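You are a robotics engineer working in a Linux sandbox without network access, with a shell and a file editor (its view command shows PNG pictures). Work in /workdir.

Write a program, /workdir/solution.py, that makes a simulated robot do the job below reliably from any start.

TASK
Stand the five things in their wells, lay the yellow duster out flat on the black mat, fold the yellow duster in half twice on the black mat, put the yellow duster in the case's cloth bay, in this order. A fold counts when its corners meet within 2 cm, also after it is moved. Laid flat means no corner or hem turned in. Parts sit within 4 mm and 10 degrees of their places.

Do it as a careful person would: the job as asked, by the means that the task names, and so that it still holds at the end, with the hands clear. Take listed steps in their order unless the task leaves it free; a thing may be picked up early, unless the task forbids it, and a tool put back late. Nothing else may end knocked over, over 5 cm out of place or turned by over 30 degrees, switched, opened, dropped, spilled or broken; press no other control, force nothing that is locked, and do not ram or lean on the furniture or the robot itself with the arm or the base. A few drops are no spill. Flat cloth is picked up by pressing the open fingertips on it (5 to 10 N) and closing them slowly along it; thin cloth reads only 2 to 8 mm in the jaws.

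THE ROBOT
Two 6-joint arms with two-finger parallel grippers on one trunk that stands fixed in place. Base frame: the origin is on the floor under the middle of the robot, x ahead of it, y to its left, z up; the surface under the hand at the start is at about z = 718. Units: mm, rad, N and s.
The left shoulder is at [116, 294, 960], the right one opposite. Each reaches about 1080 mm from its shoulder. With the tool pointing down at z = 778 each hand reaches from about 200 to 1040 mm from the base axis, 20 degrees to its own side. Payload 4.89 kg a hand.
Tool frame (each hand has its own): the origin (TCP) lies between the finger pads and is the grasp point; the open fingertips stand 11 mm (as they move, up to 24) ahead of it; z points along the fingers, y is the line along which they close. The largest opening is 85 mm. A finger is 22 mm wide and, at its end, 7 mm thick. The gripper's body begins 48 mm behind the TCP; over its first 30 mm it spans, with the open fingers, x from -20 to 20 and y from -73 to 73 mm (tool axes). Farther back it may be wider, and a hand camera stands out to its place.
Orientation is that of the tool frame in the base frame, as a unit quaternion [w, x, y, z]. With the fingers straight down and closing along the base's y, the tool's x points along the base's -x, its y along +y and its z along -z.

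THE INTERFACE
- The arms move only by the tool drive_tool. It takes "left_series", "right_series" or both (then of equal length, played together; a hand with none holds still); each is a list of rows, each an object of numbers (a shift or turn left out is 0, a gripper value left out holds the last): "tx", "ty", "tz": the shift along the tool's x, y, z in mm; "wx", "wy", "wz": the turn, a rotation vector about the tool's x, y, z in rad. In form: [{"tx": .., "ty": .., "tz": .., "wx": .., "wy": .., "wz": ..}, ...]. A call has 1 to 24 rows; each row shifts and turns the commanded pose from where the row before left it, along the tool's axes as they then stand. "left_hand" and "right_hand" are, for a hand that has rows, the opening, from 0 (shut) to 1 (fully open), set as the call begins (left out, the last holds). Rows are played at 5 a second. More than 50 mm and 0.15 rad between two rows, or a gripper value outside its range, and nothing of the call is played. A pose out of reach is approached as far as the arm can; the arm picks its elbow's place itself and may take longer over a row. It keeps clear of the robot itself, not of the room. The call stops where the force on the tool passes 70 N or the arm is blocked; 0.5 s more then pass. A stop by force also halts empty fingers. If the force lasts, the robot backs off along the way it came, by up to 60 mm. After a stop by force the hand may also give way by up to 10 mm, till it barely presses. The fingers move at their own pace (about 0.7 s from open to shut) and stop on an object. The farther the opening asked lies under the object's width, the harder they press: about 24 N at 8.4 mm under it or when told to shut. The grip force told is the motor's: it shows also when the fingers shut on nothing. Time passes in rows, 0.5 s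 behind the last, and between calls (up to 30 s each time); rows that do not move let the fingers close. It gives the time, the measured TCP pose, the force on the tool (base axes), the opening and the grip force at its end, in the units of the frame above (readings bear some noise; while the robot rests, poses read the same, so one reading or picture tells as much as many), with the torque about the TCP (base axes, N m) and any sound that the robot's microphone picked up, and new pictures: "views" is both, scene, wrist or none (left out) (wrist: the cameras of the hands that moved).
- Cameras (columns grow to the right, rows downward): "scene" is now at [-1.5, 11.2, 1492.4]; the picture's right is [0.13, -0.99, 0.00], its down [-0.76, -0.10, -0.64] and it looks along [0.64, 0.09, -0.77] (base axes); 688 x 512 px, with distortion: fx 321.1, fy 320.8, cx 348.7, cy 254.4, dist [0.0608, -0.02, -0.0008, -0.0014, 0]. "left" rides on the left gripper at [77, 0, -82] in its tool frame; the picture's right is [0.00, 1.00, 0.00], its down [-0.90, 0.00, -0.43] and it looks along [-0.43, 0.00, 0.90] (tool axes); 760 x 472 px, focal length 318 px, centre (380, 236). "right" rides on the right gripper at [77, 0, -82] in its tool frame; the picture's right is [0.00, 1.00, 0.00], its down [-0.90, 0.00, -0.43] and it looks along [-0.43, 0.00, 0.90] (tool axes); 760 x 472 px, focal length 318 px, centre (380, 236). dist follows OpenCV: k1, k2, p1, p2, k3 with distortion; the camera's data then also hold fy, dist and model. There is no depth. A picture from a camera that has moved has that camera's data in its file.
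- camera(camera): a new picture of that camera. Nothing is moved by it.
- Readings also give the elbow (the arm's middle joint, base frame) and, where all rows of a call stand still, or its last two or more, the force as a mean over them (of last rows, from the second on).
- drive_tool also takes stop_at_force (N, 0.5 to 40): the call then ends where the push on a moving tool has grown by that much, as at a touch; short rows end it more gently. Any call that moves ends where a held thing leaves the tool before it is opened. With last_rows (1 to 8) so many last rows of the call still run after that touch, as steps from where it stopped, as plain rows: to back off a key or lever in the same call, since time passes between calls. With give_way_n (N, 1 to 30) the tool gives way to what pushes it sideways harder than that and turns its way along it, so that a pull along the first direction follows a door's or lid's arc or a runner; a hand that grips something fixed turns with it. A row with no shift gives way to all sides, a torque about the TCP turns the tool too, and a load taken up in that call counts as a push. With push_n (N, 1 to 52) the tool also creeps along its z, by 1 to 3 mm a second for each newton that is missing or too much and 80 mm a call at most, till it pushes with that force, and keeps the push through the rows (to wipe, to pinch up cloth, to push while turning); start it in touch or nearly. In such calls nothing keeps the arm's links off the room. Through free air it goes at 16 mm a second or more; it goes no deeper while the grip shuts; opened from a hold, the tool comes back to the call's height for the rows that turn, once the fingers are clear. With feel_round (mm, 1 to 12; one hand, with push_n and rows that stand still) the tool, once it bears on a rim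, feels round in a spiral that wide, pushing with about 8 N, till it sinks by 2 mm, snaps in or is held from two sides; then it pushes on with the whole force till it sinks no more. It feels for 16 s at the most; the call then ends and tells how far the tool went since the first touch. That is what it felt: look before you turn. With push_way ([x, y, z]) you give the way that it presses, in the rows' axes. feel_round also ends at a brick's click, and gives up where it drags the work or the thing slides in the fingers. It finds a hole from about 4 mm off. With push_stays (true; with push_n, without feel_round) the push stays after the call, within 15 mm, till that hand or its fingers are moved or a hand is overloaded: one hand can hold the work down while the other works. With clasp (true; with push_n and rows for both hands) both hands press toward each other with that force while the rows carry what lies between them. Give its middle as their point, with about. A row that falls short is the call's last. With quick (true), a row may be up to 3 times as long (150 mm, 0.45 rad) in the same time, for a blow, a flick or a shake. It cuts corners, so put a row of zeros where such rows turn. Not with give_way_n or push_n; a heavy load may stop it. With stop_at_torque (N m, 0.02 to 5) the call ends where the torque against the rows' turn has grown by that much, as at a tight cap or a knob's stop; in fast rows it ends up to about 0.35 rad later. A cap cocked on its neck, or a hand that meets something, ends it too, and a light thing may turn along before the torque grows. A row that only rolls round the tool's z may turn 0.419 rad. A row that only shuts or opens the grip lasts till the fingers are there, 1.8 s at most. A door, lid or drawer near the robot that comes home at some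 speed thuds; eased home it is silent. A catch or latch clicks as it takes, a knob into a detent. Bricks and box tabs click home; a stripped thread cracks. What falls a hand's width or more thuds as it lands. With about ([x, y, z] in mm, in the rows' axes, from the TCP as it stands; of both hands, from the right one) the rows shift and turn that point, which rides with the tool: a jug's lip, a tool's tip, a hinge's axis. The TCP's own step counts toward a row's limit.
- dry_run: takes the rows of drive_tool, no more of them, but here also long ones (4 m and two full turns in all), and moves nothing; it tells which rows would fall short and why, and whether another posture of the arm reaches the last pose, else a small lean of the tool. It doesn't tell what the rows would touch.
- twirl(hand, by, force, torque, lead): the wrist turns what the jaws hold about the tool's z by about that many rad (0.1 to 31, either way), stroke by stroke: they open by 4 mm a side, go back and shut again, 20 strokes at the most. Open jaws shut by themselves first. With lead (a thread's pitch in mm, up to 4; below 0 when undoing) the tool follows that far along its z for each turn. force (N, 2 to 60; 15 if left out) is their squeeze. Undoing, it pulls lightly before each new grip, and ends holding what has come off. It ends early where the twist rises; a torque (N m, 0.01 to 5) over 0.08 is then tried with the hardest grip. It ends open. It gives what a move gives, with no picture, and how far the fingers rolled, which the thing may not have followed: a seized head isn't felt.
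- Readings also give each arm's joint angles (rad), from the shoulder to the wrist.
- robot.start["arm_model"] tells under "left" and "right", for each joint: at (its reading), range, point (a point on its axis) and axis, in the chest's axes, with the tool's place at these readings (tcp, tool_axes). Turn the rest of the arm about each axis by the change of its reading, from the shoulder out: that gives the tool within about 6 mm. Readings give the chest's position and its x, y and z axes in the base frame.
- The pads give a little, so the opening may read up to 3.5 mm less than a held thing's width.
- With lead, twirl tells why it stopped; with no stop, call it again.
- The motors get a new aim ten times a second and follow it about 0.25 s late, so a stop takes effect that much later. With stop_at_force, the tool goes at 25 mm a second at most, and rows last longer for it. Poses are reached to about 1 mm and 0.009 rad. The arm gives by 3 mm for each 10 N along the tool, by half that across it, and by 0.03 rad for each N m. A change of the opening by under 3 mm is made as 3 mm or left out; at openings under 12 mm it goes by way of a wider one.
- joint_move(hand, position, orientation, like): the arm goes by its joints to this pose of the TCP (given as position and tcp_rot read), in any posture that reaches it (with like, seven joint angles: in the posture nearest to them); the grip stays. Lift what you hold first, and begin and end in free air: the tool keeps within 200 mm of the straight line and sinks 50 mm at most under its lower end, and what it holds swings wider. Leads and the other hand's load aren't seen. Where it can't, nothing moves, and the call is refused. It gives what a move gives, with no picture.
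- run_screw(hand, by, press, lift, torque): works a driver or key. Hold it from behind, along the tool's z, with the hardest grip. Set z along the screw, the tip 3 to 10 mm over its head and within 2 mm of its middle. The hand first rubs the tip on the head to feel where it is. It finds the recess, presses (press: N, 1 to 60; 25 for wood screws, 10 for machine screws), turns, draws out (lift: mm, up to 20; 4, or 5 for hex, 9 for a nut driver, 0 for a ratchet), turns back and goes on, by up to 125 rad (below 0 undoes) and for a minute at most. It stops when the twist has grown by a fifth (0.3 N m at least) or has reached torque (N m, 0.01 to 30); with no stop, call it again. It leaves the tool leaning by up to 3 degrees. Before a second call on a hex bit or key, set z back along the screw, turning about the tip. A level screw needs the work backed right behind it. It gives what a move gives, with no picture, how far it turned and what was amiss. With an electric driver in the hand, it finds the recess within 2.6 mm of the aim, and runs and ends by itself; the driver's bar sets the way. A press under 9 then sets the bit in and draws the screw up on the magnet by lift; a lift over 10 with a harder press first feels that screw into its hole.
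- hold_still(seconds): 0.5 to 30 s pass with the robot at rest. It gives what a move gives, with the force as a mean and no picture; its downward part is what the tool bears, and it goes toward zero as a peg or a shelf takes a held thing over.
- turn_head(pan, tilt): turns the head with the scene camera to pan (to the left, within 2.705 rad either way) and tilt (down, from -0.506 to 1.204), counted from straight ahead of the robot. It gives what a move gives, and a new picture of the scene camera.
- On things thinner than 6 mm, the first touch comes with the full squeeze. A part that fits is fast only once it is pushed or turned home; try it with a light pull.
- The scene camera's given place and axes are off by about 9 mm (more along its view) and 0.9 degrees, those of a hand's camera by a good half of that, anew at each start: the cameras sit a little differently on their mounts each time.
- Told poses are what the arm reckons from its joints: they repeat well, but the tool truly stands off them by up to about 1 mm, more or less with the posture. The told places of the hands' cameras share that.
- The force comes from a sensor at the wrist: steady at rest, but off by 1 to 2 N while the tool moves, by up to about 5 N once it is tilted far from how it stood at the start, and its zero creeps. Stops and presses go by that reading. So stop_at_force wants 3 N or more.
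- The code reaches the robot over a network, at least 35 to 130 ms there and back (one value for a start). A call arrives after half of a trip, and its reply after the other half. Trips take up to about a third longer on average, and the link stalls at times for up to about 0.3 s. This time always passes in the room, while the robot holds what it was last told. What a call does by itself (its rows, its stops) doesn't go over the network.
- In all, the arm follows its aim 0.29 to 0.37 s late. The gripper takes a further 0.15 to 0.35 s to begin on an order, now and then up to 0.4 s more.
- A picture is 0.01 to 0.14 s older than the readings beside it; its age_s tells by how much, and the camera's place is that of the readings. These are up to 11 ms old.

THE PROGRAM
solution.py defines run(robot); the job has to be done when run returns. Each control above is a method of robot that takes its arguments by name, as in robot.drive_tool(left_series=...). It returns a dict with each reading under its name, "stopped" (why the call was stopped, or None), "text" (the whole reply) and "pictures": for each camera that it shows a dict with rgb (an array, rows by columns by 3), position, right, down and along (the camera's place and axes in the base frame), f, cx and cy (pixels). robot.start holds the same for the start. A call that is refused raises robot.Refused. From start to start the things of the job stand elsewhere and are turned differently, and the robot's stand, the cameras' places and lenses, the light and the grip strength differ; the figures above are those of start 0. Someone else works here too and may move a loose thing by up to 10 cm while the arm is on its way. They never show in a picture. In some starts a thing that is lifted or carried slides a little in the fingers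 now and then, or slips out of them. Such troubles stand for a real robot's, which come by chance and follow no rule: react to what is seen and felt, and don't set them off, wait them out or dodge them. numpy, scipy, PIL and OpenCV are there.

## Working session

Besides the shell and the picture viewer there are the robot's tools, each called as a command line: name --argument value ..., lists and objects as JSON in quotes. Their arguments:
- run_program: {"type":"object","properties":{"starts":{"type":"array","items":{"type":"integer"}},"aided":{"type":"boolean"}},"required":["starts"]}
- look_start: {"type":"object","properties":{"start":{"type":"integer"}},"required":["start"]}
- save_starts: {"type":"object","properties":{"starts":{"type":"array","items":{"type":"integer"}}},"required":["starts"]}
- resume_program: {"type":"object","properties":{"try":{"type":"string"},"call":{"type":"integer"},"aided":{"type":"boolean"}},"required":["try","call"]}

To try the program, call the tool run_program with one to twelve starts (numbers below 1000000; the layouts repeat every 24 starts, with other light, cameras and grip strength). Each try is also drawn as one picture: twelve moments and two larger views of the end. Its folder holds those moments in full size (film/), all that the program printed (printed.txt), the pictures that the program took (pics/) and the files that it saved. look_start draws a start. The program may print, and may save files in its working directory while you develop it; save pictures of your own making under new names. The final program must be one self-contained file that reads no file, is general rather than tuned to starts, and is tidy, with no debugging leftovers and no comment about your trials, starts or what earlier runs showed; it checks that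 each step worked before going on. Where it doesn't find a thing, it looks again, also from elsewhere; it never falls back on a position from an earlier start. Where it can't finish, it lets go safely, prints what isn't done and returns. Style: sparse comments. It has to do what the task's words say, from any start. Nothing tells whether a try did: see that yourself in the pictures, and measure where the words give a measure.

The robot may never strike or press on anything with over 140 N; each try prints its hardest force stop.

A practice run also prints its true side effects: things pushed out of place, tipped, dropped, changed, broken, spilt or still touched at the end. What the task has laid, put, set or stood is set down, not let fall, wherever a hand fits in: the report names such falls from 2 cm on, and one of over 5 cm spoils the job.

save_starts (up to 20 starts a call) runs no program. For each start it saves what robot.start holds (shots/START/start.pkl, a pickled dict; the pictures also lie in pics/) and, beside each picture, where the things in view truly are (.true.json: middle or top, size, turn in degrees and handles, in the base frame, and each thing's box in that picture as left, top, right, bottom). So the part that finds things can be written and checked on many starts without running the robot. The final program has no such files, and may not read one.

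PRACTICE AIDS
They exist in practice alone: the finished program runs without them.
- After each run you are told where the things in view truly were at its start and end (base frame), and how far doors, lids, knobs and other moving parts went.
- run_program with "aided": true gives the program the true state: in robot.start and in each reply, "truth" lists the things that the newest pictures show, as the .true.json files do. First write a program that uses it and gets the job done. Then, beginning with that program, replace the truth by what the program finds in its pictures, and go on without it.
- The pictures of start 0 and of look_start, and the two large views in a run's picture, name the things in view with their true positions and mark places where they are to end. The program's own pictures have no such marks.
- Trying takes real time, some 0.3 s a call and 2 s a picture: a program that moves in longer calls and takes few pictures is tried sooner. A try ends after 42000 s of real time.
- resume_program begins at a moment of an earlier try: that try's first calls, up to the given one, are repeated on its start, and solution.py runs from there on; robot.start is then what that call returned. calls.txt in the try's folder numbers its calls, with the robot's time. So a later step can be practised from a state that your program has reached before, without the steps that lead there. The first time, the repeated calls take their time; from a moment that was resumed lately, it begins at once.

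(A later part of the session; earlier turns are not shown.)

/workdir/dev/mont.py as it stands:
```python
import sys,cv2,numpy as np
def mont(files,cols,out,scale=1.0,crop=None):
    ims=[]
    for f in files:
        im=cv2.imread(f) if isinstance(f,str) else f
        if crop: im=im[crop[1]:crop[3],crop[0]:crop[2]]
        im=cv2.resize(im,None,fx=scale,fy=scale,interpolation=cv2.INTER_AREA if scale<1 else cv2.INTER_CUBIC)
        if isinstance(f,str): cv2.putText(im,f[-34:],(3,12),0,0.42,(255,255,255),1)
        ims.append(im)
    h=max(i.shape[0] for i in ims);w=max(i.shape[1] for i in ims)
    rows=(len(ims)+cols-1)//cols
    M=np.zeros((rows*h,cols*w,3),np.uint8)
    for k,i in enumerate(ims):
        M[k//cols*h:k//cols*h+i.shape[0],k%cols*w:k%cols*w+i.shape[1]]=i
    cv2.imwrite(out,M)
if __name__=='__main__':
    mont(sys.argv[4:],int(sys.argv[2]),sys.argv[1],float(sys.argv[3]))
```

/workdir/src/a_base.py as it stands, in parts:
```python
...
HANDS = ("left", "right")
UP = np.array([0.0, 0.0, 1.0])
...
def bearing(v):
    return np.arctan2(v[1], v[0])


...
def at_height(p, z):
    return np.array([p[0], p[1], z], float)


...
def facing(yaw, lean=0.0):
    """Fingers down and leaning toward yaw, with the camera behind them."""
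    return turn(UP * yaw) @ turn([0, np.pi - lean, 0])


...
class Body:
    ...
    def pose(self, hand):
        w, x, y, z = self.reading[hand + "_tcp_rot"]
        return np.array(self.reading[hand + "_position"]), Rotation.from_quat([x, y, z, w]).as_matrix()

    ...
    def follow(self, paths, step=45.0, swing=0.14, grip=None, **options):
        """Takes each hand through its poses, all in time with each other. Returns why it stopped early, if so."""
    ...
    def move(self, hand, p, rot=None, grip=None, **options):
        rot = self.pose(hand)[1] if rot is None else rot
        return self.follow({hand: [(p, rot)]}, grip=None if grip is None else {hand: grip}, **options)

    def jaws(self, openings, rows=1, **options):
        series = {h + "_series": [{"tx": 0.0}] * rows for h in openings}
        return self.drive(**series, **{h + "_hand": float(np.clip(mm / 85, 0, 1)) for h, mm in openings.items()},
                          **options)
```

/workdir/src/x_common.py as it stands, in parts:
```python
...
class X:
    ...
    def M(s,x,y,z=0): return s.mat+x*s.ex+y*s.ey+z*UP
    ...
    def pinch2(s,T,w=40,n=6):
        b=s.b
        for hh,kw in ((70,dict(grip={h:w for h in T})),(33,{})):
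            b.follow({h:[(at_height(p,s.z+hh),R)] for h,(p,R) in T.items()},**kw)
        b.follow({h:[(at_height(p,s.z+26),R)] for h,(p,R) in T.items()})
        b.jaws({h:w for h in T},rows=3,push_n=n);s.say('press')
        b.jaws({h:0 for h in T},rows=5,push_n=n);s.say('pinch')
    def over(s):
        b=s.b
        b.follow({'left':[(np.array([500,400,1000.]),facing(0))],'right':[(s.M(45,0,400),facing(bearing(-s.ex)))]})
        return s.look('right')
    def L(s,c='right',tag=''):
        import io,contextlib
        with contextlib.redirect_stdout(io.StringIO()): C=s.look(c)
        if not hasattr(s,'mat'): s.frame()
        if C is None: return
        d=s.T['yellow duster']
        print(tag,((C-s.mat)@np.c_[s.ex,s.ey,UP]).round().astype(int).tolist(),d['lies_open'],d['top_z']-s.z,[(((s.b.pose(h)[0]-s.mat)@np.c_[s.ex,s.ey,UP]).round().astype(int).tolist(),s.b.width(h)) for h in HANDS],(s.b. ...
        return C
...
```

View /workdir/dev/m1.png

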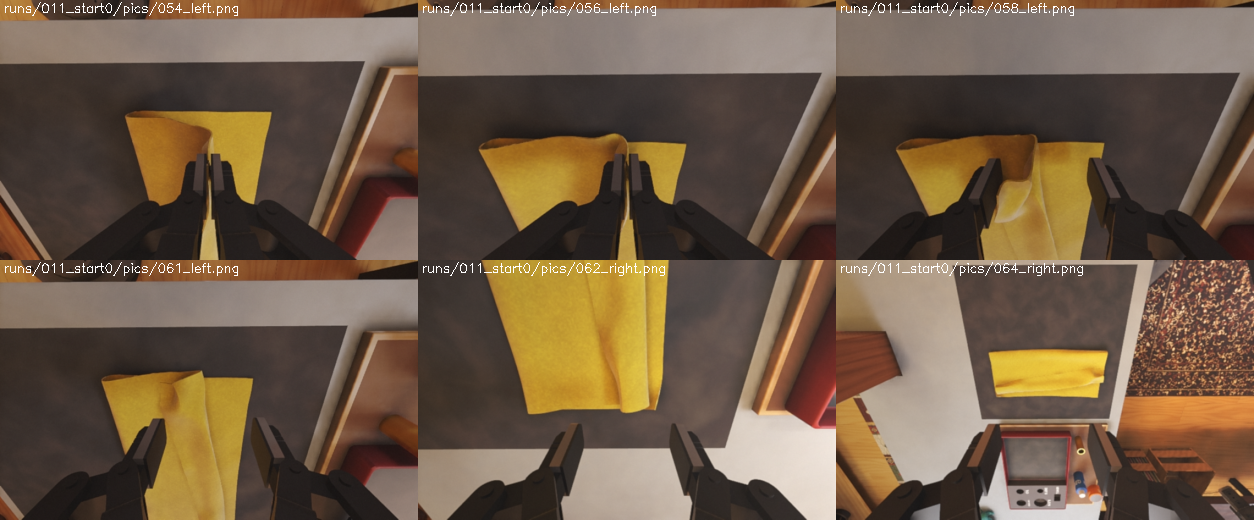

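```bash
cd /workdir
cat >> src/x_common.py <<'E'
    def carry(s,off,R,pts,**kw):
        return s.b.follow({h:[(p+off[h],R[h]) for p in pts] for h in off},**kw)
E
cat > src/x_exp4.py <<'E'
def run(robot):
    x=X(robot);b=x.b
    C=x.L('scene');z=x.z
    R=facing(bearing(x.ey));RR={h:R for h in HANDS}
    side={'left':x.ey,'right':-x.ey}
    S={'left':at_height((C[1]+C[0])/2,z),'right':at_height((C[2]+C[3]-x.ex*12)/2,z)}
    b.follow({h:[(S[h]+UP*150,R)] for h in HANDS})
    x.pinch2({h:(S[h]+side[h]*18,R) for h in HANDS},w=44)
    C=x.L(tag='pinched')
    m=(S['left']+S['right'])/2;off={h:-side[h]*139 for h in HANDS}
    x.carry(off,RR,[m+UP*200],step=30);x.L('scene')
    x.carry(off,RR,[x.M(160,0,190)],step=30);x.L('scene')
    x.carry(off,RR,[x.M(110,0,160),x.M(40,0,110)],step=20);x.L('left')
    x.carry(off,RR,[x.M(-50,0,45),x.M(-75,0,32)],step=20);x.L('left','end')
    b.jaws({'left':40,'right':40},rows=3);x.L('left')
    b.follow({h:[(b.pose(h)[0]+UP*50,b.pose(h)[1])] for h in HANDS});x.L('left')
    x.over();C=x.L('scene')
    c=at_height(x.T['yellow duster']['centre'],z)
    R=facing(bearing(-x.ex));RR={'right':R,'left':facing(bearing(x.ex))}
    off={'left':-x.ex*62,'right':x.ex*62}
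    b.move('right',c+off['right']+UP*100,R);x.L('scene')
    b.move('left',c+off['left']*2+UP*200,RR['left']);x.L('scene')
    x.pinch2({h:(c+off[h],RR[h]) for h in HANDS},w=50,n=8);x.L('left','pinched')
    x.carry(off,RR,[c+UP*200],step=30);x.L('scene');x.L('left')
    x.carry(off,RR,[x.M(0,-160,190)],step=30);x.L('right')
    x.carry(off,RR,[x.M(0,-110,160),x.M(0,-40,110),x.M(0,50,45),x.M(0,75,34)],step=20);x.L('left','end')
    b.jaws({'left':40,'right':40},rows=3)
    b.follow({h:[(b.pose(h)[0]+UP*70,b.pose(h)[1])] for h in HANDS});x.L('left');x.L()
    x.over();C=x.L('scene')
E
cat src/a_base.py src/x_common.py src/x_exp4.py > solution.py
```

```text
(no output)
```

resume_program --try "007_start0" --call 27 --aided true

```text
start 0: the program ran to its end; ended at 106 s after 47 calls; force stops 0; side effects: none; picture: runs/012_start0/film.png
truly, at the start (base frame, mm): brass slide middle [732.0, 296.0, 760.0], turned -53.0 degrees; fret paste tin middle [839.0, 545.0, 750.0], turned -25.0 degrees; pocket tuner middle [684.0, 355.0, 753.0], turned -10.0 degrees; gloss cleaner bottle middle [836.0, 437.0, 772.0], turned -57.0 degrees; string oil bottle middle [755.0, 453.0, 764.0], turned 154.0 degrees; yellow duster middle [658.0, 19.0, 735.0], its own corners [[586.0, -24.0, 719.0], [665.0, 39.0, 719.0], [799.0, 54.0, 719.0], [643.0, -82.0, 719.0]], 31% lying open; case's cloth bay top [895.0, 266.0, 735.0], turned -131.0 degrees
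truly, at the end (base frame, mm): brass slide middle [732.0, 296.0, 760.0], turned -53.0 degrees; fret paste tin middle [839.0, 545.0, 750.0], turned -25.0 degrees; pocket tuner middle [684.0, 355.0, 753.0], turned -10.0 degrees; gloss cleaner bottle middle [836.0, 437.0, 772.0], turned -57.0 degrees; string oil bottle middle [755.0, 453.0, 764.0], turned 154.0 degrees; yellow duster middle [641.0, 8.0, 723.0], its own corners [[530.0, 6.0, 719.0], [532.0, 2.0, 729.0], [539.0, -7.0, 719.0], [565.0, 23.0, 722.0]], 27% lying open; black mat top [631.0, 11.0, 718.0], turned 49.0 degrees; case's cloth bay top [895.0, 266.0, 735.0], turned -131.0 degrees; coiled lead middle [923.0, -248.0, 1278.0], turned -131.0 degrees
, [169, -133, 9], [158, 183, 1], [-138, 147, 18]] 0.99 18.0 [([-207, -354, 283], 39.8), ([45, 0, 400], 40.6)] 
pinched [[-126, -151, 2], [150, -132, 9], [140, 185, 1], [-121, 152, 18]] 0.89 24.0 [([13, -122, 26], 2.3), ([3, 147, 26], 3.9)] 
 [[-6, -145, 32], [19, -137, 32], [11, 176, 28], [-7, 157, 44]] 0.06 188.0 [([8, -127, 197], 2.3), ([10, 152, 196], 2.3)] 
 [[143, -157, 25], [167, -148, 24], [155, 164, 22], [138, 146, 39]] 0.08 181.0 [([161, -139, 190], 2.3), ([160, 139, 190], 2.3)] 
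 [[92, -149, 1], [124, -147, 10], [121, 163, 11], [90, 140, 1]] 0.3 101.0 [([39, -139, 110], 2.3), ([39, 139, 110], 2.3)] 
end [[65, -158, 1], [67, -151, 9], [69, 164, 1], [50, 144, 1]] 0.49 23.0 [([-75, -138, 32], 2.3), ([-74, 139, 32], 2.3)] 
 [[65, -158, 1], [67, -151, 9], [69, 164, 1], [50, 144, 1]] 0.5 15.0 [([-75, -138, 32], 40.6), ([-74, 139, 32], 40.6)] 
 [[65, -158, 1], [67, -151, 9], [69, 164, 1], [50, 144, 1]] 0.5 15.0 [([-75, -139, 82], 40.6), ([-75, 139, 81], 40.6)] 
    [[470.0, 66.0, 719.0], [473.0, 60.0, 727.0], [710.0, -148.0, 719.0], [707.0, -121.0, 719.0]] 0.5 733.0 {}
 [[65, -158, 1], [67, -151, 9], [69, 164, 1], [50, 144, 1]] 0.5 15.0 [([-206, -354, 282], 40.6), ([45, 0, 401], 40.6)] 
 [[65, -158, 1], [67, -151, 9], [69, 164, 1], [50, 144, 1]] 0.5 15.0 [([-207, -354, 281], 40.6), ([57, 3, 100], 40.6)] 
 [[65, -158, 1], [67, -151, 9], [69, 164, 1], [50, 144, 1]] 0.5 15.0 [([-131, 3, 199], 40.6), ([57, 4, 100], 40.6)] 
pinched [[64, -138, 1], [65, -132, 9], [71, 145, 1], [51, 126, 1]] 0.45 19.0 [([-70, 5, 26], 2.7), ([53, 4, 27], 3.1)] 
 [[59, 17, 28], [69, -13, 37], [71, 27, 32], [40, 11, 41]] 0.07 188.0 [([-69, 4, 195], 2.7), ([54, 3, 197], 2.7)] 
 [[60, 13, 27], [69, -4, 37], [72, 23, 32], [39, 7, 42]] 0.07 188.0 [([-69, 4, 195], 2.7), ([54, 3, 197], 2.7)] 
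 [[67, -151, 21], [74, -172, 28], [77, -129, 27], [47, -149, 35]] 0.08 182.0 [([-63, -160, 190], 2.7), ([63, -160, 190], 2.7)] 
end [[70, -72, 1], [72, -68, 11], [75, -56, 1], [35, -58, 4]] 0.25 27.0 [([-62, 75, 35], 2.7), ([62, 75, 35], 2.7)] 
 [[71, -73, 1], [72, -69, 11], [75, -58, 1], [35, -58, 4]] 0.27 20.0 [([-62, 76, 104], 39.8), ([63, 75, 104], 40.2)] 
 [[71, -73, 1], [72, -69, 11], [75, -58, 1], [35, -58, 4]] 0.27 20.0 [([-62, 76, 104], 39.8), ([63, 75, 104], 40.2)] 
    [[530.0, 6.0, 719.0], [532.0, 2.0, 729.0], [539.0, -7.0, 719.0], [565.0, 23.0, 722.0]] 0.27 738.0 {}
 [[71, -73, 1], [72, -69, 11], [75, -58, 1], [35, -58, 4]] 0.27 20.0 [([-207, -355, 282], 39.8), ([46, 1, 400], 40.2)]
```

```bash
cd /workdir && d=$(ls -d runs/* | tail -1); tail -1 $d/calls.txt; python3 dev/mont.py dev/m1.png 4 0.5 $(ls $d/pics/*.png | grep -v scene | tail -12)
```

```text
74 105.7 s camera
```

View /workdir/dev/m1.png

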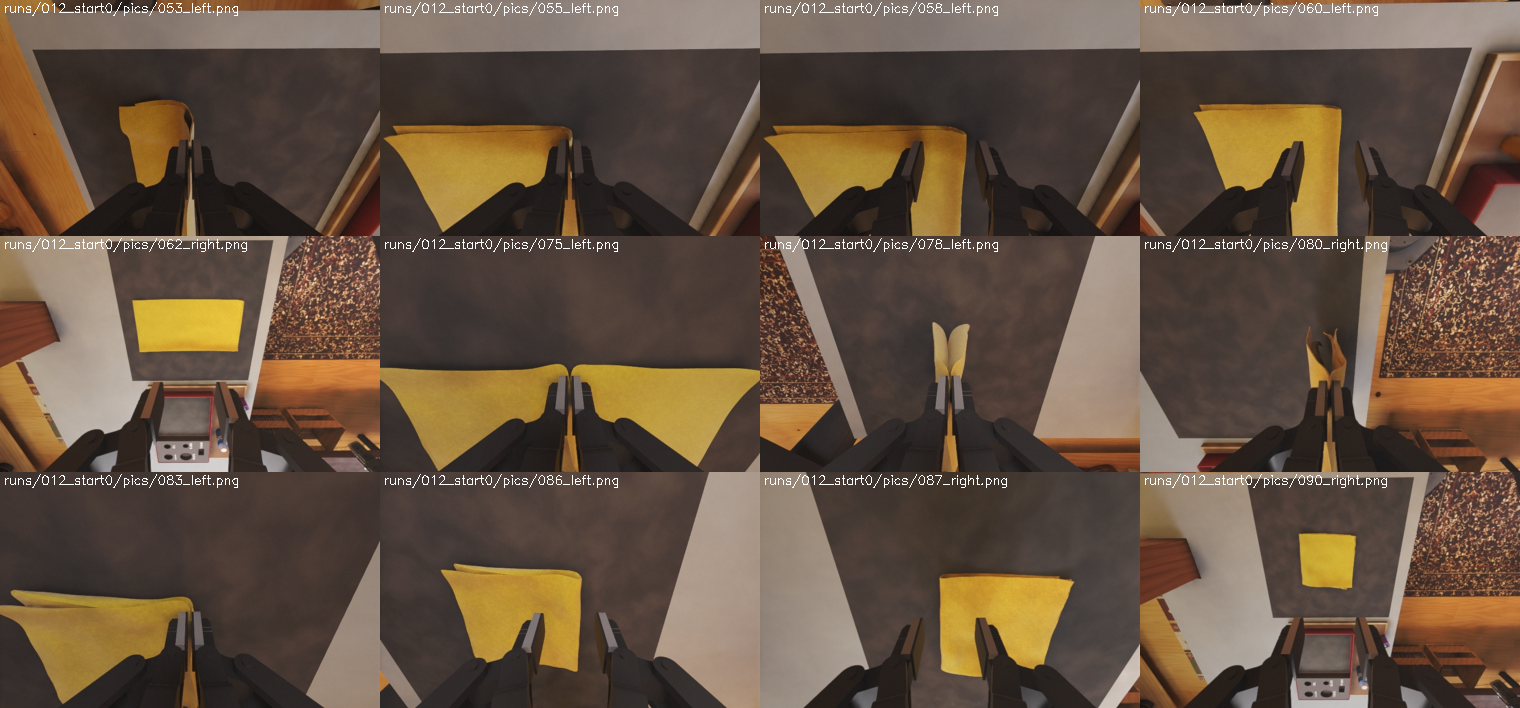

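```bash
cd /workdir
cat > src/x_exp4.py <<'E'
def run(robot):
    x=X(robot);b=x.b
    C=x.L('scene');z=x.z
    K=(np.array(x.T['yellow duster']['corners'])-x.mat)@np.c_[x.ex,x.ey,UP];print(K.round())
    b.move('right',np.array([450,-450,1050.]),facing(0))
    R=facing(bearing(-x.ex))
    p=x.M(K[:,0].mean(),np.sort(K[:,1])[2:].mean()-16)
    b.move('left',p+UP*150,R)
    x.pinch2({'left':(p,R)},w=50,n=8);x.L('left','pinched')
    b.follow({'left':[(p+UP*110-x.ey*30,R),(p+UP*220-x.ey*60,R)]},step=25);x.L('left')
    B=lambda u,v,h:x.bay+u*x.ex+v*x.ey+UP*(h+17)
    b.move('left',B(0,-70,205),R,step=30);x.L('left')
    b.move('left',B(0,-70,165),R,step=20);x.L('left')
    b.follow({'left':[(B(0,-30,135),R),(B(0,20,95),R)]},step=15);x.L('left')
    b.follow({'left':[(B(0,55,50),R),(B(0,62,34),R)]},step=15);x.L('left')
    b.jaws({'left':44},rows=3);x.L('left')
    b.move('left',B(0,62,100),R);x.L('left')
    b.move('left',B(0,0,220),R);x.L('left')
    print(((np.array(x.T['yellow duster']['corners'])-x.bay)@np.c_[x.ex,x.ey,UP]).round())
E
cat src/a_base.py src/x_common.py src/x_exp4.py > solution.py
```

```text
(no output)
```

resume_program --try "012_start0" --call 74 --aided true

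```text
start 0: the program ran to its end; ended at 136 s after 25 calls; force stops 0; side effects: none; picture: runs/013_start0/film.png
truly, at the start (base frame, mm): brass slide middle [732.0, 296.0, 760.0], turned -53.0 degrees; fret paste tin middle [839.0, 545.0, 750.0], turned -25.0 degrees; pocket tuner middle [684.0, 355.0, 753.0], turned -10.0 degrees; gloss cleaner bottle middle [836.0, 437.0, 772.0], turned -57.0 degrees; string oil bottle middle [755.0, 453.0, 764.0], turned 154.0 degrees; yellow duster middle [658.0, 19.0, 735.0], its own corners [[586.0, -24.0, 719.0], [665.0, 39.0, 719.0], [799.0, 54.0, 719.0], [643.0, -82.0, 719.0]], 31% lying open; case's cloth bay top [895.0, 266.0, 735.0], turned -131.0 degrees
truly, at the end (base frame, mm): brass slide middle [732.0, 296.0, 760.0], turned -53.0 degrees; fret paste tin middle [839.0, 545.0, 750.0], turned -25.0 degrees; pocket tuner middle [684.0, 355.0, 753.0], turned -10.0 degrees; gloss cleaner bottle middle [836.0, 437.0, 772.0], turned -57.0 degrees; string oil bottle middle [755.0, 453.0, 764.0], turned 154.0 degrees; yellow duster middle [906.0, 261.0, 742.0], its own corners [[797.0, 268.0, 736.0], [815.0, 275.0, 749.0], [803.0, 226.0, 736.0], [825.0, 271.0, 740.0]], 27% lying open; black mat top [631.0, 11.0, 718.0], turned 49.0 degrees; case's cloth bay top [895.0, 266.0, 735.0], turned -131.0 degrees; care case job board middle [897.0, 357.0, 724.0], turned -131.0 degrees; care case middle [941.0, 319.0, 746.0], turned -131.0 degrees
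 [[71, -73, 1], [72, -69, 11], [75, -58, 1], [35, -58, 4]] 0.27 20.0 [([-207, -355, 282], 39.8), ([46, 1, 400], 40.2)] 
[[ 71. -73.   1.]
 [ 79.  85.  16.]
 [-76.  84.   1.]
 [-84. -68.  14.]]
pinched [[71, -62, 1], [71, -52, 12], [75, -46, 1], [35, -47, 4]] 0.25 32.0 [([-2, 70, 27], 4.7), ([467, 165, 330], 40.2)] 
 [[58, 12, 45], [49, -7, 61], [67, 52, 57], [40, 2, 59]] 0.09 213.0 [([-3, 7, 216], 3.1), ([467, 165, 330], 40.2)] 
 [[-305, -37, 49], [-315, -57, 66], [-294, 2, 61], [-322, -48, 64]] 0.09 218.0 [([-366, -38, 221], 3.1), ([467, 165, 330], 40.2)] 
 [[-301, -43, 19], [-315, -64, 28], [-294, 7, 24], [-320, -46, 32]] 0.1 179.0 [([-365, -37, 182], 3.1), ([467, 165, 330], 40.2)] 
 [[-302, -55, 18], [-317, -45, 29], [-275, -21, 18], [-323, -30, 21]] 0.2 109.0 [([-365, 51, 111], 3.1), ([467, 165, 330], 40.2)] 
 [[-302, -43, 18], [-320, -34, 31], [-274, -11, 18], [-324, -23, 22]] 0.24 59.0 [([-365, 96, 53], 3.1), ([467, 165, 330], 40.2)] 
 [[-302, -43, 18], [-319, -34, 31], [-274, -11, 18], [-323, -24, 22]] 0.26 50.0 [([-366, 95, 51], 44.1), ([467, 165, 330], 40.2)] 
 [[-302, -43, 18], [-319, -34, 31], [-274, -11, 18], [-323, -24, 22]] 0.27 52.0 [([-364, 94, 117], 44.1), ([467, 165, 330], 40.2)] 
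 [[-302, -43, 18], [-319, -34, 31], [-274, -11, 18], [-323, -24, 22]] 0.27 52.0 [([-365, 32, 237], 44.1), ([467, 165, 330], 40.2)] 
[[-73. -67.  37.]
 [ 63. -75.  18.]
 [ 70.  95.  24.]
 [-72.  86.  33.]]
```

```bash
cd /workdir && d=$(ls -d runs/* | tail -1); tail -1 $d/calls.txt; python3 dev/mont.py dev/m1.png 3 0.5 $(ls $d/pics/*.png | grep -v scene | tail -9)
```

```text
99 136.1 s camera
```

View /workdir/dev/m1.png

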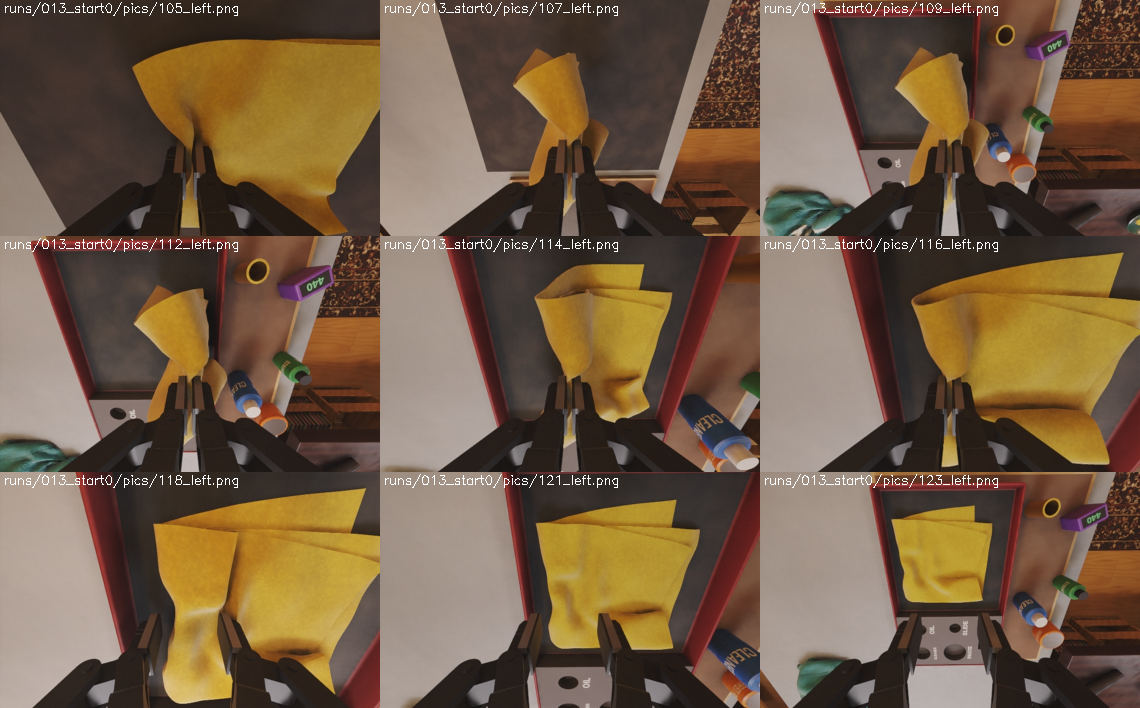

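```bash
cd /workdir
cat > src/x_exp4.py <<'E'
def run(robot):
    x=X(robot);b=x.b
    C=x.L('scene');z=x.z
    K=(np.array(x.T['yellow duster']['corners'])-x.mat)@np.c_[x.ex,x.ey,UP]
    b.move('right',np.array([450,-450,1050.]),facing(0))
    R=facing(bearing(-x.ex)+YAW)
    p=x.M(K[:,0].mean()+O[0],K[:,1].mean()+O[1])
    b.move('left',p+UP*150,R,grip=W)
    b.move('left',p+UP*35,R)
    b.move('left',p+UP*5,R,stop_at_force=5);x.L('left')
    b.jaws({'left':0},rows=8,push_n=8);x.L('left','pinched')
    b.follow({'left':[(p+UP*170,R)]},step=25);x.L('left')
    B=lambda u,v,h:x.bay+(u+O[0])*x.ex+(v+O[1])*x.ey+UP*(h+17)
    b.move('left',B(-D[0],-D[1],155),R,step=30);x.L('left');x.L('scene')
    b.move('left',B(-D[0],-D[1],H),R,step=20);x.L('left')
    b.follow({'left':[(B(0,0,30),R)]},step=15);x.L('left')
    b.jaws({'left':W},rows=4);x.L('left')
    b.move('left',B(0,0,100),R);x.L('left')
    b.move('left',B(-O[0],-O[1],200),R);x.L('left')
    print(((np.array(x.T['yellow duster']['corners'])-x.bay)@np.c_[x.ex,x.ey,UP]).round().tolist())
YAW=0;O=(0,0);W=85;D=(0,0);H=90
E
cat src/a_base.py src/x_common.py src/x_exp4.py > solution.py
```

```text
(no output)
```

resume_program --try "012_start0" --call 74 --aided true

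```text
start 0: the program ran to its end; ended at 135 s after 23 calls; force stops 0; side effects: none; picture: runs/014_start0/film.png
truly, at the start (base frame, mm): brass slide middle [732.0, 296.0, 760.0], turned -53.0 degrees; fret paste tin middle [839.0, 545.0, 750.0], turned -25.0 degrees; pocket tuner middle [684.0, 355.0, 753.0], turned -10.0 degrees; gloss cleaner bottle middle [836.0, 437.0, 772.0], turned -57.0 degrees; string oil bottle middle [755.0, 453.0, 764.0], turned 154.0 degrees; yellow duster middle [658.0, 19.0, 735.0], its own corners [[586.0, -24.0, 719.0], [665.0, 39.0, 719.0], [799.0, 54.0, 719.0], [643.0, -82.0, 719.0]], 31% lying open; case's cloth bay top [895.0, 266.0, 735.0], turned -131.0 degrees
truly, at the end (base frame, mm): brass slide middle [732.0, 296.0, 760.0], turned -53.0 degrees; fret paste tin middle [839.0, 545.0, 750.0], turned -25.0 degrees; pocket tuner middle [684.0, 355.0, 753.0], turned -10.0 degrees; gloss cleaner bottle middle [836.0, 437.0, 772.0], turned -57.0 degrees; string oil bottle middle [755.0, 453.0, 764.0], turned 154.0 degrees; yellow duster middle [897.0, 264.0, 750.0], its own corners [[820.0, 231.0, 736.0], [816.0, 238.0, 740.0], [834.0, 217.0, 737.0], [854.0, 249.0, 738.0]], 17% lying open; black mat top [631.0, 11.0, 718.0], turned 49.0 degrees; case's cloth bay top [895.0, 266.0, 735.0], turned -131.0 degrees; care case job board middle [897.0, 357.0, 724.0], turned -131.0 degrees; care case middle [941.0, 319.0, 746.0], turned -131.0 degrees
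 [[71, -73, 1], [72, -69, 11], [75, -58, 1], [35, -58, 4]] 0.27 20.0 [([-207, -355, 282], 39.8), ([46, 1, 400], 40.2)] 
 [[71, -73, 1], [72, -69, 11], [75, -58, 1], [35, -58, 4]] 0.27 20.0 [([-3, 8, 15], 85.0), ([467, 166, 330], 40.2)] stopped in row 1 (left hand): the force on the tool changed by as much as was asked; the commanded pose now lies on the row's line, as far along as th
pinched [[63, -45, 1], [63, -45, 10], [66, -33, 1], [31, -27, 6]] 0.17 45.0 [([-3, 8, 28], 9.0), ([467, 165, 330], 40.2)] 
 [[67, -11, 99], [63, -29, 105], [72, -10, 109], [34, -8, 111]] 0.1 177.0 [([-3, 7, 166], 6.6), ([467, 166, 330], 40.2)] 
 [[-295, 14, 104], [-299, -4, 110], [-292, 15, 114], [-328, 17, 117]] 0.1 183.0 [([-365, 32, 172], 6.6), ([467, 166, 330], 40.2)] 
 [[-295, 13, 104], [-300, -5, 110], [-291, 14, 114], [-328, 17, 117]] 0.1 183.0 [([-365, 32, 172], 6.6), ([467, 166, 330], 40.2)] 
 [[-295, 14, 41], [-299, -5, 46], [-290, 15, 51], [-328, 17, 53]] 0.1 119.0 [([-365, 32, 108], 6.6), ([467, 166, 330], 40.2)] 
 [[-290, -2, 18], [-295, -9, 22], [-288, 17, 21], [-326, 13, 20]] 0.15 68.0 [([-366, 33, 55], 6.6), ([468, 165, 330], 40.2)] 
 [[-289, -2, 18], [-292, -9, 22], [-288, 18, 19], [-325, 12, 20]] 0.17 64.0 [([-366, 33, 56], 85.0), ([467, 166, 330], 40.2)] 
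 [[-289, -2, 18], [-292, -9, 22], [-288, 18, 19], [-325, 12, 20]] 0.17 64.0 [([-364, 31, 108], 85.0), ([467, 166, 330], 40.2)] 
 [[-289, -2, 18], [-292, -9, 22], [-288, 18, 19], [-325, 12, 20]] 0.17 64.0 [([-365, 33, 217], 84.6), ([467, 166, 330], 40.2)] 
[[73.0, -41.0, 22.0], [83.0, 37.0, 34.0], [-70.0, 64.0, 17.0], [-75.0, -55.0, 20.0]]
```

```bash
cd /workdir && echo 'YAW=-np.pi/4-np.pi/2;O=(42,-42);W=60;D=(70,-70);H=140' >> solution.py
```

```text
(no output)
```

resume_program --try "012_start0" --call 74 --aided true

```text
start 0: the program ran to its end; ended at 135 s after 23 calls; force stops 0; side effects: none; picture: runs/015_start0/film.png
truly, at the start (base frame, mm): brass slide middle [732.0, 296.0, 760.0], turned -53.0 degrees; fret paste tin middle [839.0, 545.0, 750.0], turned -25.0 degrees; pocket tuner middle [684.0, 355.0, 753.0], turned -10.0 degrees; gloss cleaner bottle middle [836.0, 437.0, 772.0], turned -57.0 degrees; string oil bottle middle [755.0, 453.0, 764.0], turned 154.0 degrees; yellow duster middle [658.0, 19.0, 735.0], its own corners [[586.0, -24.0, 719.0], [665.0, 39.0, 719.0], [799.0, 54.0, 719.0], [643.0, -82.0, 719.0]], 31% lying open; case's cloth bay top [895.0, 266.0, 735.0], turned -131.0 degrees
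truly, at the end (base frame, mm): brass slide middle [732.0, 296.0, 760.0], turned -53.0 degrees; pocket tuner middle [684.0, 355.0, 753.0], turned -10.0 degrees; gloss cleaner bottle middle [836.0, 437.0, 772.0], turned -57.0 degrees; string oil bottle middle [755.0, 453.0, 764.0], turned 154.0 degrees; yellow duster middle [880.0, 258.0, 744.0], its own corners [[816.0, 257.0, 736.0], [789.0, 261.0, 736.0], [797.0, 200.0, 736.0], [819.0, 280.0, 745.0]], 25% lying open; black mat top [631.0, 11.0, 718.0], turned 49.0 degrees; case's cloth bay top [895.0, 266.0, 735.0], turned -131.0 degrees; care case job board middle [897.0, 357.0, 724.0], turned -131.0 degrees; care case middle [941.0, 319.0, 746.0], turned -131.0 degrees
 [[71, -73, 1], [72, -69, 11], [75, -58, 1], [35, -58, 4]] 0.27 20.0 [([-207, -355, 282], 39.8), ([46, 1, 400], 40.2)] 
 [[71, -73, 1], [71, -67, 9], [75, -58, 0], [35, -58, 4]] 0.27 20.0 [([38, -34, 22], 60.1), ([467, 166, 330], 40.2)] stopped in row 1 (left hand): the force on the tool changed by as much as was asked; the commanded pose now lies on the row's line, as far along as th
pinched [[44, -47, 1], [52, -48, 4], [53, -34, 0], [26, -48, 5]] 0.22 29.0 [([39, -34, 28], 4.7), ([467, 165, 330], 40.2)] 
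 [[40, -42, 133], [51, -47, 130], [130, -108, 1], [26, -49, 144]] 0.2 166.0 [([39, -35, 166], 4.7), ([467, 166, 330], 40.2)] 
 [[-393, 52, 138], [-382, 45, 136], [-260, 6, 18], [-407, 44, 150]] 0.21 171.0 [([-394, 58, 172], 4.7), ([467, 166, 330], 40.2)] 
 [[-393, 52, 138], [-382, 45, 136], [-260, 6, 18], [-407, 44, 150]] 0.22 172.0 [([-394, 58, 172], 4.7), ([467, 166, 330], 40.2)] 
 [[-392, 54, 124], [-382, 48, 121], [-262, 9, 18], [-407, 46, 136]] 0.23 157.0 [([-393, 60, 158], 4.7), ([467, 166, 330], 40.2)] 
 [[-320, -17, 19], [-308, -26, 19], [-251, 1, 18], [-335, -24, 25]] 0.23 55.0 [([-322, -11, 48], 4.7), ([467, 166, 330], 40.2)] 
 [[-306, -22, 18], [-292, -45, 18], [-251, 1, 18], [-326, -35, 27]] 0.25 52.0 [([-321, -11, 48], 60.1), ([467, 166, 330], 40.2)] 
 [[-306, -22, 18], [-292, -45, 18], [-251, 1, 18], [-326, -35, 27]] 0.25 52.0 [([-323, -11, 117], 60.1), ([467, 166, 330], 40.2)] 
 [[-306, -22, 18], [-292, -45, 18], [-251, 1, 18], [-326, -35, 27]] 0.25 52.0 [([-365, 32, 217], 60.1), ([467, 166, 330], 40.2)] 
[[-62.0, -93.0, 24.0], [114.0, -31.0, 18.0], [86.0, 89.0, 18.0], [-55.0, 19.0, 34.0]]
```

```bash
cd /workdir && python3 dev/mont.py dev/m1.png 4 0.45 $(for d in $(ls -d runs/* | tail -2); do ls $d/pics/*.png | grep -v scene | tail -8; done)
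```

```text
(no output)
```

View /workdir/dev/m1.png

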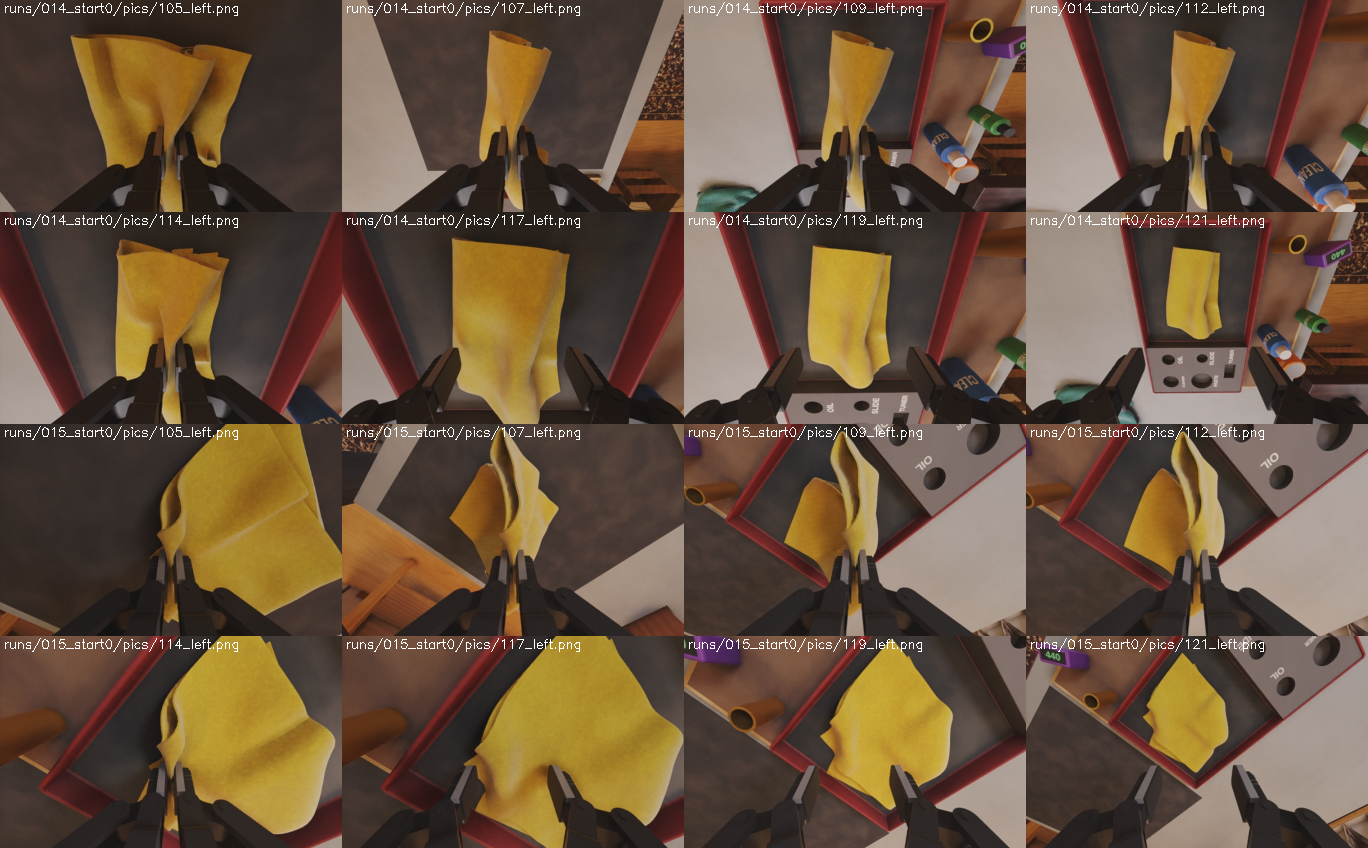

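```bash
cd /workdir
cat > src/x_exp6.py <<'E'
def run(robot):
    x=X(robot);b=x.b
    C=x.L('scene');z=x.z
    RR={'right':facing(bearing(-x.ex)),'left':facing(bearing(-x.ex))}
    side={'left':x.ex,'right':-x.ex}
    C[3]+=x.ey*14-x.ex*14
    S={'left':at_height((C[3]+C[0])/2,z),'right':at_height((C[2]+C[1])/2,z)}
    b.follow({h:[(S[h]+UP*150,RR[h])] for h in HANDS})
    x.pinch2({h:(S[h]+side[h]*18,RR[h]) for h in HANDS},w=44)
    C=x.L(tag='pinched')
    m=(S['left']+S['right'])/2;off={h:-side[h]*140 for h in HANDS}
    x.carry(off,RR,[m+UP*200,x.M(0,-130,190)],step=30);x.L('scene')
    x.carry(off,RR,[x.M(0,-80,160),x.M(0,-10,110),x.M(0,80,45),x.M(0,100,32)],step=20);x.L('left','end')
    b.jaws({'left':40,'right':40},rows=3)
    b.follow({h:[(b.pose(h)[0]+UP*70,b.pose(h)[1])] for h in HANDS});x.L('left')
    c=at_height(x.T['yellow duster']['centre'],z)
    RR={'right':facing(bearing(-x.ey)),'left':facing(bearing(x.ey))}
    off={'left':-x.ey*62,'right':x.ey*62}
    b.follow({h:[(c+off[h]*2.4+UP*120,RR[h])] for h in HANDS})
    x.pinch2({h:(c+off[h],RR[h]) for h in HANDS},w=50,n=8);x.L('left','pinched')
    x.carry(off,RR,[c+UP*200,x.M(120,32,190)],step=30);x.L('left')
    x.carry(off,RR,[x.M(70,32,160),x.M(0,32,110),x.M(-90,32,45),x.M(-130,32,34)],step=20);x.L('left','end')
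    b.jaws({'left':40,'right':40},rows=3)
    b.follow({h:[(b.pose(h)[0]+UP*70,b.pose(h)[1])] for h in HANDS});x.L('left');x.L()
    b.move('right',np.array([450,-450,1050.]),facing(0))
E
cat > src/x_exp7.py <<'E'
def run(robot):
    x=X(robot);b=x.b
    C=x.L('scene');z=x.z
    K=(np.array(x.T['yellow duster']['corners'])-x.mat)@np.c_[x.ex,x.ey,UP];print(K.round().tolist())
    R=facing(bearing(x.ey))
    p=x.M(np.sort(K[:,0])[:2].mean()+O[0],K[:,1].mean()+O[1])
    b.move('left',p+UP*100,R,grip=W)
    x.pinch2({'left':(p,R)},w=W,n=8);x.L('left','pinched')
    B=lambda u,h:(x.bay+u*x.ex+O[1]*x.ey+UP*h,R)
    for P in PATH:
        b.follow({'left':[B(*q) for q in P]},step=15);x.L('left')
    b.jaws({'left':W},rows=4)
    b.follow({'left':[B(P[-1][0],120)]});x.L('left')
    b.follow({'left':[B(0,220)]});x.L('left')
    print(((np.array(x.T['yellow duster']['corners'])-x.bay)@np.c_[x.ex,x.ey,UP]).round().tolist())
O=(8,0);W=40;PATH=[[(180,85),(140,105)],[(90,105)],[(30,80)],[(-30,65)],[(-75,52)]]
E
cat src/a_base.py src/x_common.py src/x_exp6.py > solution.py; echo 'run1=run' >> solution.py; cat src/x_exp7.py >> solution.py; printf 'run2=run\ndef run(r): run1(r);run2(r)\n' >> solution.py
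```

```text
(no output)
```

resume_program --try "007_start0" --call 27 --aided true

```text
start 0: the program ran to its end; ended at 122 s after 54 calls; force stops 1, the hardest at 143 N; side effects: none; picture: runs/016_start0/film.png
truly, at the start (base frame, mm): brass slide middle [732.0, 296.0, 760.0], turned -53.0 degrees; fret paste tin middle [839.0, 545.0, 750.0], turned -25.0 degrees; pocket tuner middle [684.0, 355.0, 753.0], turned -10.0 degrees; gloss cleaner bottle middle [836.0, 437.0, 772.0], turned -57.0 degrees; string oil bottle middle [755.0, 453.0, 764.0], turned 154.0 degrees; yellow duster middle [658.0, 19.0, 735.0], its own corners [[586.0, -24.0, 719.0], [665.0, 39.0, 719.0], [799.0, 54.0, 719.0], [643.0, -82.0, 719.0]], 31% lying open; case's cloth bay top [895.0, 266.0, 735.0], turned -131.0 degrees
truly, at the end (base frame, mm): brass slide middle [732.0, 296.0, 760.0], turned -53.0 degrees; pocket tuner middle [684.0, 355.0, 753.0], turned -10.0 degrees; gloss cleaner bottle middle [836.0, 437.0, 772.0], turned -57.0 degrees; string oil bottle middle [755.0, 453.0, 764.0], turned 154.0 degrees; yellow duster middle [891.0, 250.0, 740.0], its own corners [[782.0, 251.0, 736.0], [830.0, 289.0, 743.0], [776.0, 234.0, 746.0], [780.0, 233.0, 743.0]], 30% lying open; black mat top [631.0, 11.0, 718.0], turned 49.0 degrees; case's cloth bay top [895.0, 266.0, 735.0], turned -131.0 degrees; care case job board middle [897.0, 357.0, 724.0], turned -131.0 degrees; care case middle [941.0, 319.0, 746.0], turned -131.0 degrees
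-207, -354, 283], 39.8), ([45, 0, 400], 40.6)] 
pinched [[-143, -133, 1], [171, -113, 8], [160, 166, 1], [-138, 132, 18]] 0.9 18.0 [([-130, 8, 26], 2.3), ([145, 25, 26], 2.7)] 
 [[-157, -142, 23], [155, -136, 21], [162, -125, 20], [-138, -112, 30]] 0.06 179.0 [([-140, -131, 187], 2.3), ([141, -130, 188], 2.7)] 
end [[-159, -42, 8], [154, -44, 8], [160, -39, 1], [-153, -38, 1]] 0.47 23.0 [([-141, 100, 33], 2.3), ([140, 99, 32], 2.7)] 
 [[-160, -41, 8], [154, -43, 8], [160, -39, 1], [-155, -36, 1]] 0.5 16.0 [([-141, 100, 103], 40.6), ([139, 99, 102], 41.0)] 
pinched [[-141, -41, 9], [131, -42, 7], [141, -38, 1], [-137, -36, 1]] 0.44 21.0 [([2, -27, 28], 9.4), ([1, 96, 26], 4.7)] 
 [[103, -45, 20], [135, -42, 25], [129, -38, 14], [127, -35, 20]] 0.06 177.0 [([121, -30, 184], 5.5), ([121, 94, 186], 4.3)] 
end [[-6, -52, 1], [1, -47, 11], [11, -44, 8], [7, -41, 6]] 0.25 30.0 [([-131, -28, 37], 6.2), ([-129, 94, 35], 4.7)] 
 [[-7, -53, 1], [-21, -62, 7], [10, -45, 9], [5, -42, 6]] 0.28 23.0 [([-130, -28, 105], 40.2), ([-130, 93, 104], 39.8)] 
 [[-7, -53, 1], [-21, -62, 7], [10, -45, 9], [5, -42, 6]] 0.28 23.0 [([-130, -28, 105], 40.2), ([-130, 93, 104], 39.8)] 
 [[-7, -53, 1], [-21, -62, 7], [10, -45, 9], [5, -42, 6]] 0.28 23.0 [([-207, -354, 283], 39.8), ([45, 0, 400], 40.6)] 
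[[10.0, -45.0, 9.0], [11.0, 95.0, 16.0], [-146.0, 114.0, 13.0], [-165.0, -43.0, 4.0]]
pinched [[-35, -32, 1], [-41, -27, 9], [-19, -23, 11], [-21, -20, 8]] 0.25 33.0 [([-148, 32, 27], 6.2), ([467, 167, 334], 39.8)] 
 [[-92, -32, 1], [-149, -25, 9], [-76, -22, 10], [-78, -18, 7]] 0.24 89.0 [([-224, 31, 101], 2.0), ([467, 168, 334], 39.8)] 
 [[-138, -30, 1], [-194, -22, 11], [-121, -20, 10], [-125, -16, 7]] 0.24 93.0 [([-275, 32, 105], 2.0), ([467, 168, 334], 39.8)] 
 [[-194, -43, 1], [-236, -29, 54], [-175, -33, 7], [-177, -30, 5]] 0.26 69.0 [([-335, 32, 80], 2.0), ([467, 168, 334], 39.8)] 
 [[-251, -45, 38], [-302, -33, 25], [-252, -39, 60], [-250, -36, 57]] 0.26 65.0 [([-395, 32, 65], 2.0), ([467, 168, 334], 39.8)] 
 [[-280, -43, 18], [-340, -33, 25], [-263, -37, 28], [-265, -33, 26]] 0.29 49.0 [([-440, 32, 52], 2.0), ([467, 168, 334], 39.8)] 
 [[-280, -43, 18], [-340, -32, 25], [-263, -37, 28], [-265, -33, 25]] 0.3 48.0 [([-440, 33, 120], 40.2), ([467, 168, 334], 39.8)] 
 [[-280, -43, 18], [-340, -32, 25], [-263, -37, 28], [-265, -33, 25]] 0.3 48.0 [([-365, 32, 220], 40.2), ([467, 168, 334], 39.8)] 
[[102.0, -69.0, 28.0], [114.0, 79.0, 21.0], [-40.0, 103.0, 21.0], [-97.0, -43.0, 29.0]]
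```

```bash
cd /workdir && d=$(ls -d runs/* | tail -1); head -9 $d/printed.txt | cut -c1-150; tail -26 $d/calls.txt | head -5; python3 dev/mont.py dev/m1.png 4 0.45 $(ls $d/pics/*.png | grep -v scene | tail -8)
```

```text
 [[-144, -148, 4], [169, -133, 9], [158, 183, 1], [-138, 147, 18]] 0.99 18.0 [([-207, -354, 283], 39.8), ([45, 0, 400], 40.6)] 
pinched [[-143, -133, 1], [171, -113, 8], [160, 166, 1], [-138, 132, 18]] 0.9 18.0 [([-130, 8, 26], 2.3), ([145, 25, 26], 2.7)] 
 [[-157, -142, 23], [155, -136, 21], [162, -125, 20], [-138, -112, 30]] 0.06 179.0 [([-140, -131, 187], 2.3), ([141, -130, 188], 2.7)] 
end [[-159, -42, 8], [154, -44, 8], [160, -39, 1], [-153, -38, 1]] 0.47 23.0 [([-141, 100, 33], 2.3), ([140, 99, 32], 2.7)] 
 [[-160, -41, 8], [154, -43, 8], [160, -39, 1], [-155, -36, 1]] 0.5 16.0 [([-141, 100, 103], 40.6), ([139, 99, 102], 41.0)] 
pinched [[-141, -41, 9], [131, -42, 7], [141, -38, 1], [-137, -36, 1]] 0.44 21.0 [([2, -27, 28], 9.4), ([1, 96, 26], 4.7)] 
 [[103, -45, 20], [135, -42, 25], [129, -38, 14], [127, -35, 20]] 0.06 177.0 [([121, -30, 184], 5.5), ([121, 94, 186], 4.3)] 
end [[-6, -52, 1], [1, -47, 11], [11, -44, 8], [7, -41, 6]] 0.25 30.0 [([-131, -28, 37], 6.2), ([-129, 94, 35], 4.7)] 
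 [[-7, -53, 1], [-21, -62, 7], [10, -45, 9], [5, -42, 6]] 0.28 23.0 [([-130, -28, 105], 40.2), ([-130, 93, 104], 39.8)] 
56 87.7 s camera
57 87.8 s camera
58 92.4 s drive_tool
59 92.4 s camera
60 95.7 s drive_tool
```

View /workdir/dev/m1.png

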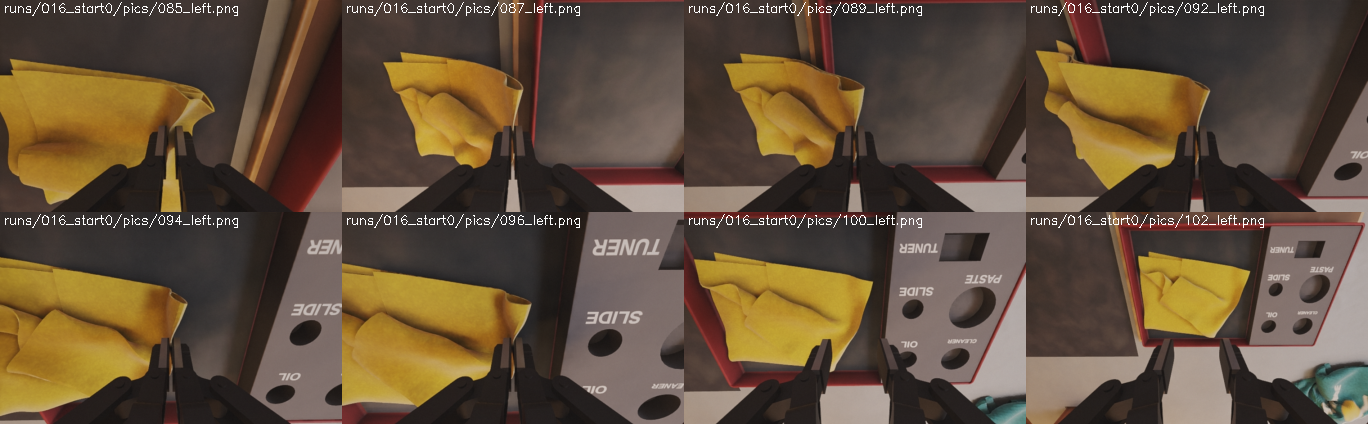

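```bash
cd /workdir && d=runs/016_start0; sed -n 28,60p $d/calls.txt | cut -c1-100 | tr '\n' ';'; ls $d/film; python3 dev/mont.py dev/m1.png 4 0.45 $(ls $d/pics/*.png | grep -v scene | tail -15 | head -7) $(ls $d/pics/*scene.png | tail -1)
```

```text
28 40.7 s camera;29 43.4 s drive_tool;30 44.6 s drive_tool;31 45.5 s drive_tool;32 46.5 s drive_tool;33 47.8 s drive_tool;34 54.4 s drive_tool;35 54.4 s camera;36 57.4 s drive_tool;37 57.5 s camera;38 61.5 s drive_tool;39 61.6 s camera;40 63.5 s drive_tool;41 64.7 s drive_tool;42 64.7 s camera;43 68.0 s drive_tool;44 69.4 s drive_tool;45 70.3 s drive_tool;46 71.3 s drive_tool;47 73.3 s drive_tool;48 76.5 s drive_tool;49 76.5 s camera;50 79.3 s drive_tool;51 79.3 s camera;52 83.6 s drive_tool;53 83.7 s camera;54 86.5 s drive_tool;55 87.7 s drive_tool;56 87.7 s camera;57 87.8 s camera;58 92.4 s drive_tool;59 92.4 s camera;60 95.7 s drive_tool;00_41s.png
01_41s.png
02_54s.png
03_57s.png
04_64s.png
05_76s.png
06_84s.png
07_92s.png
08_98s.png
09_108s.png
10_120s.png
11_122s.png
```

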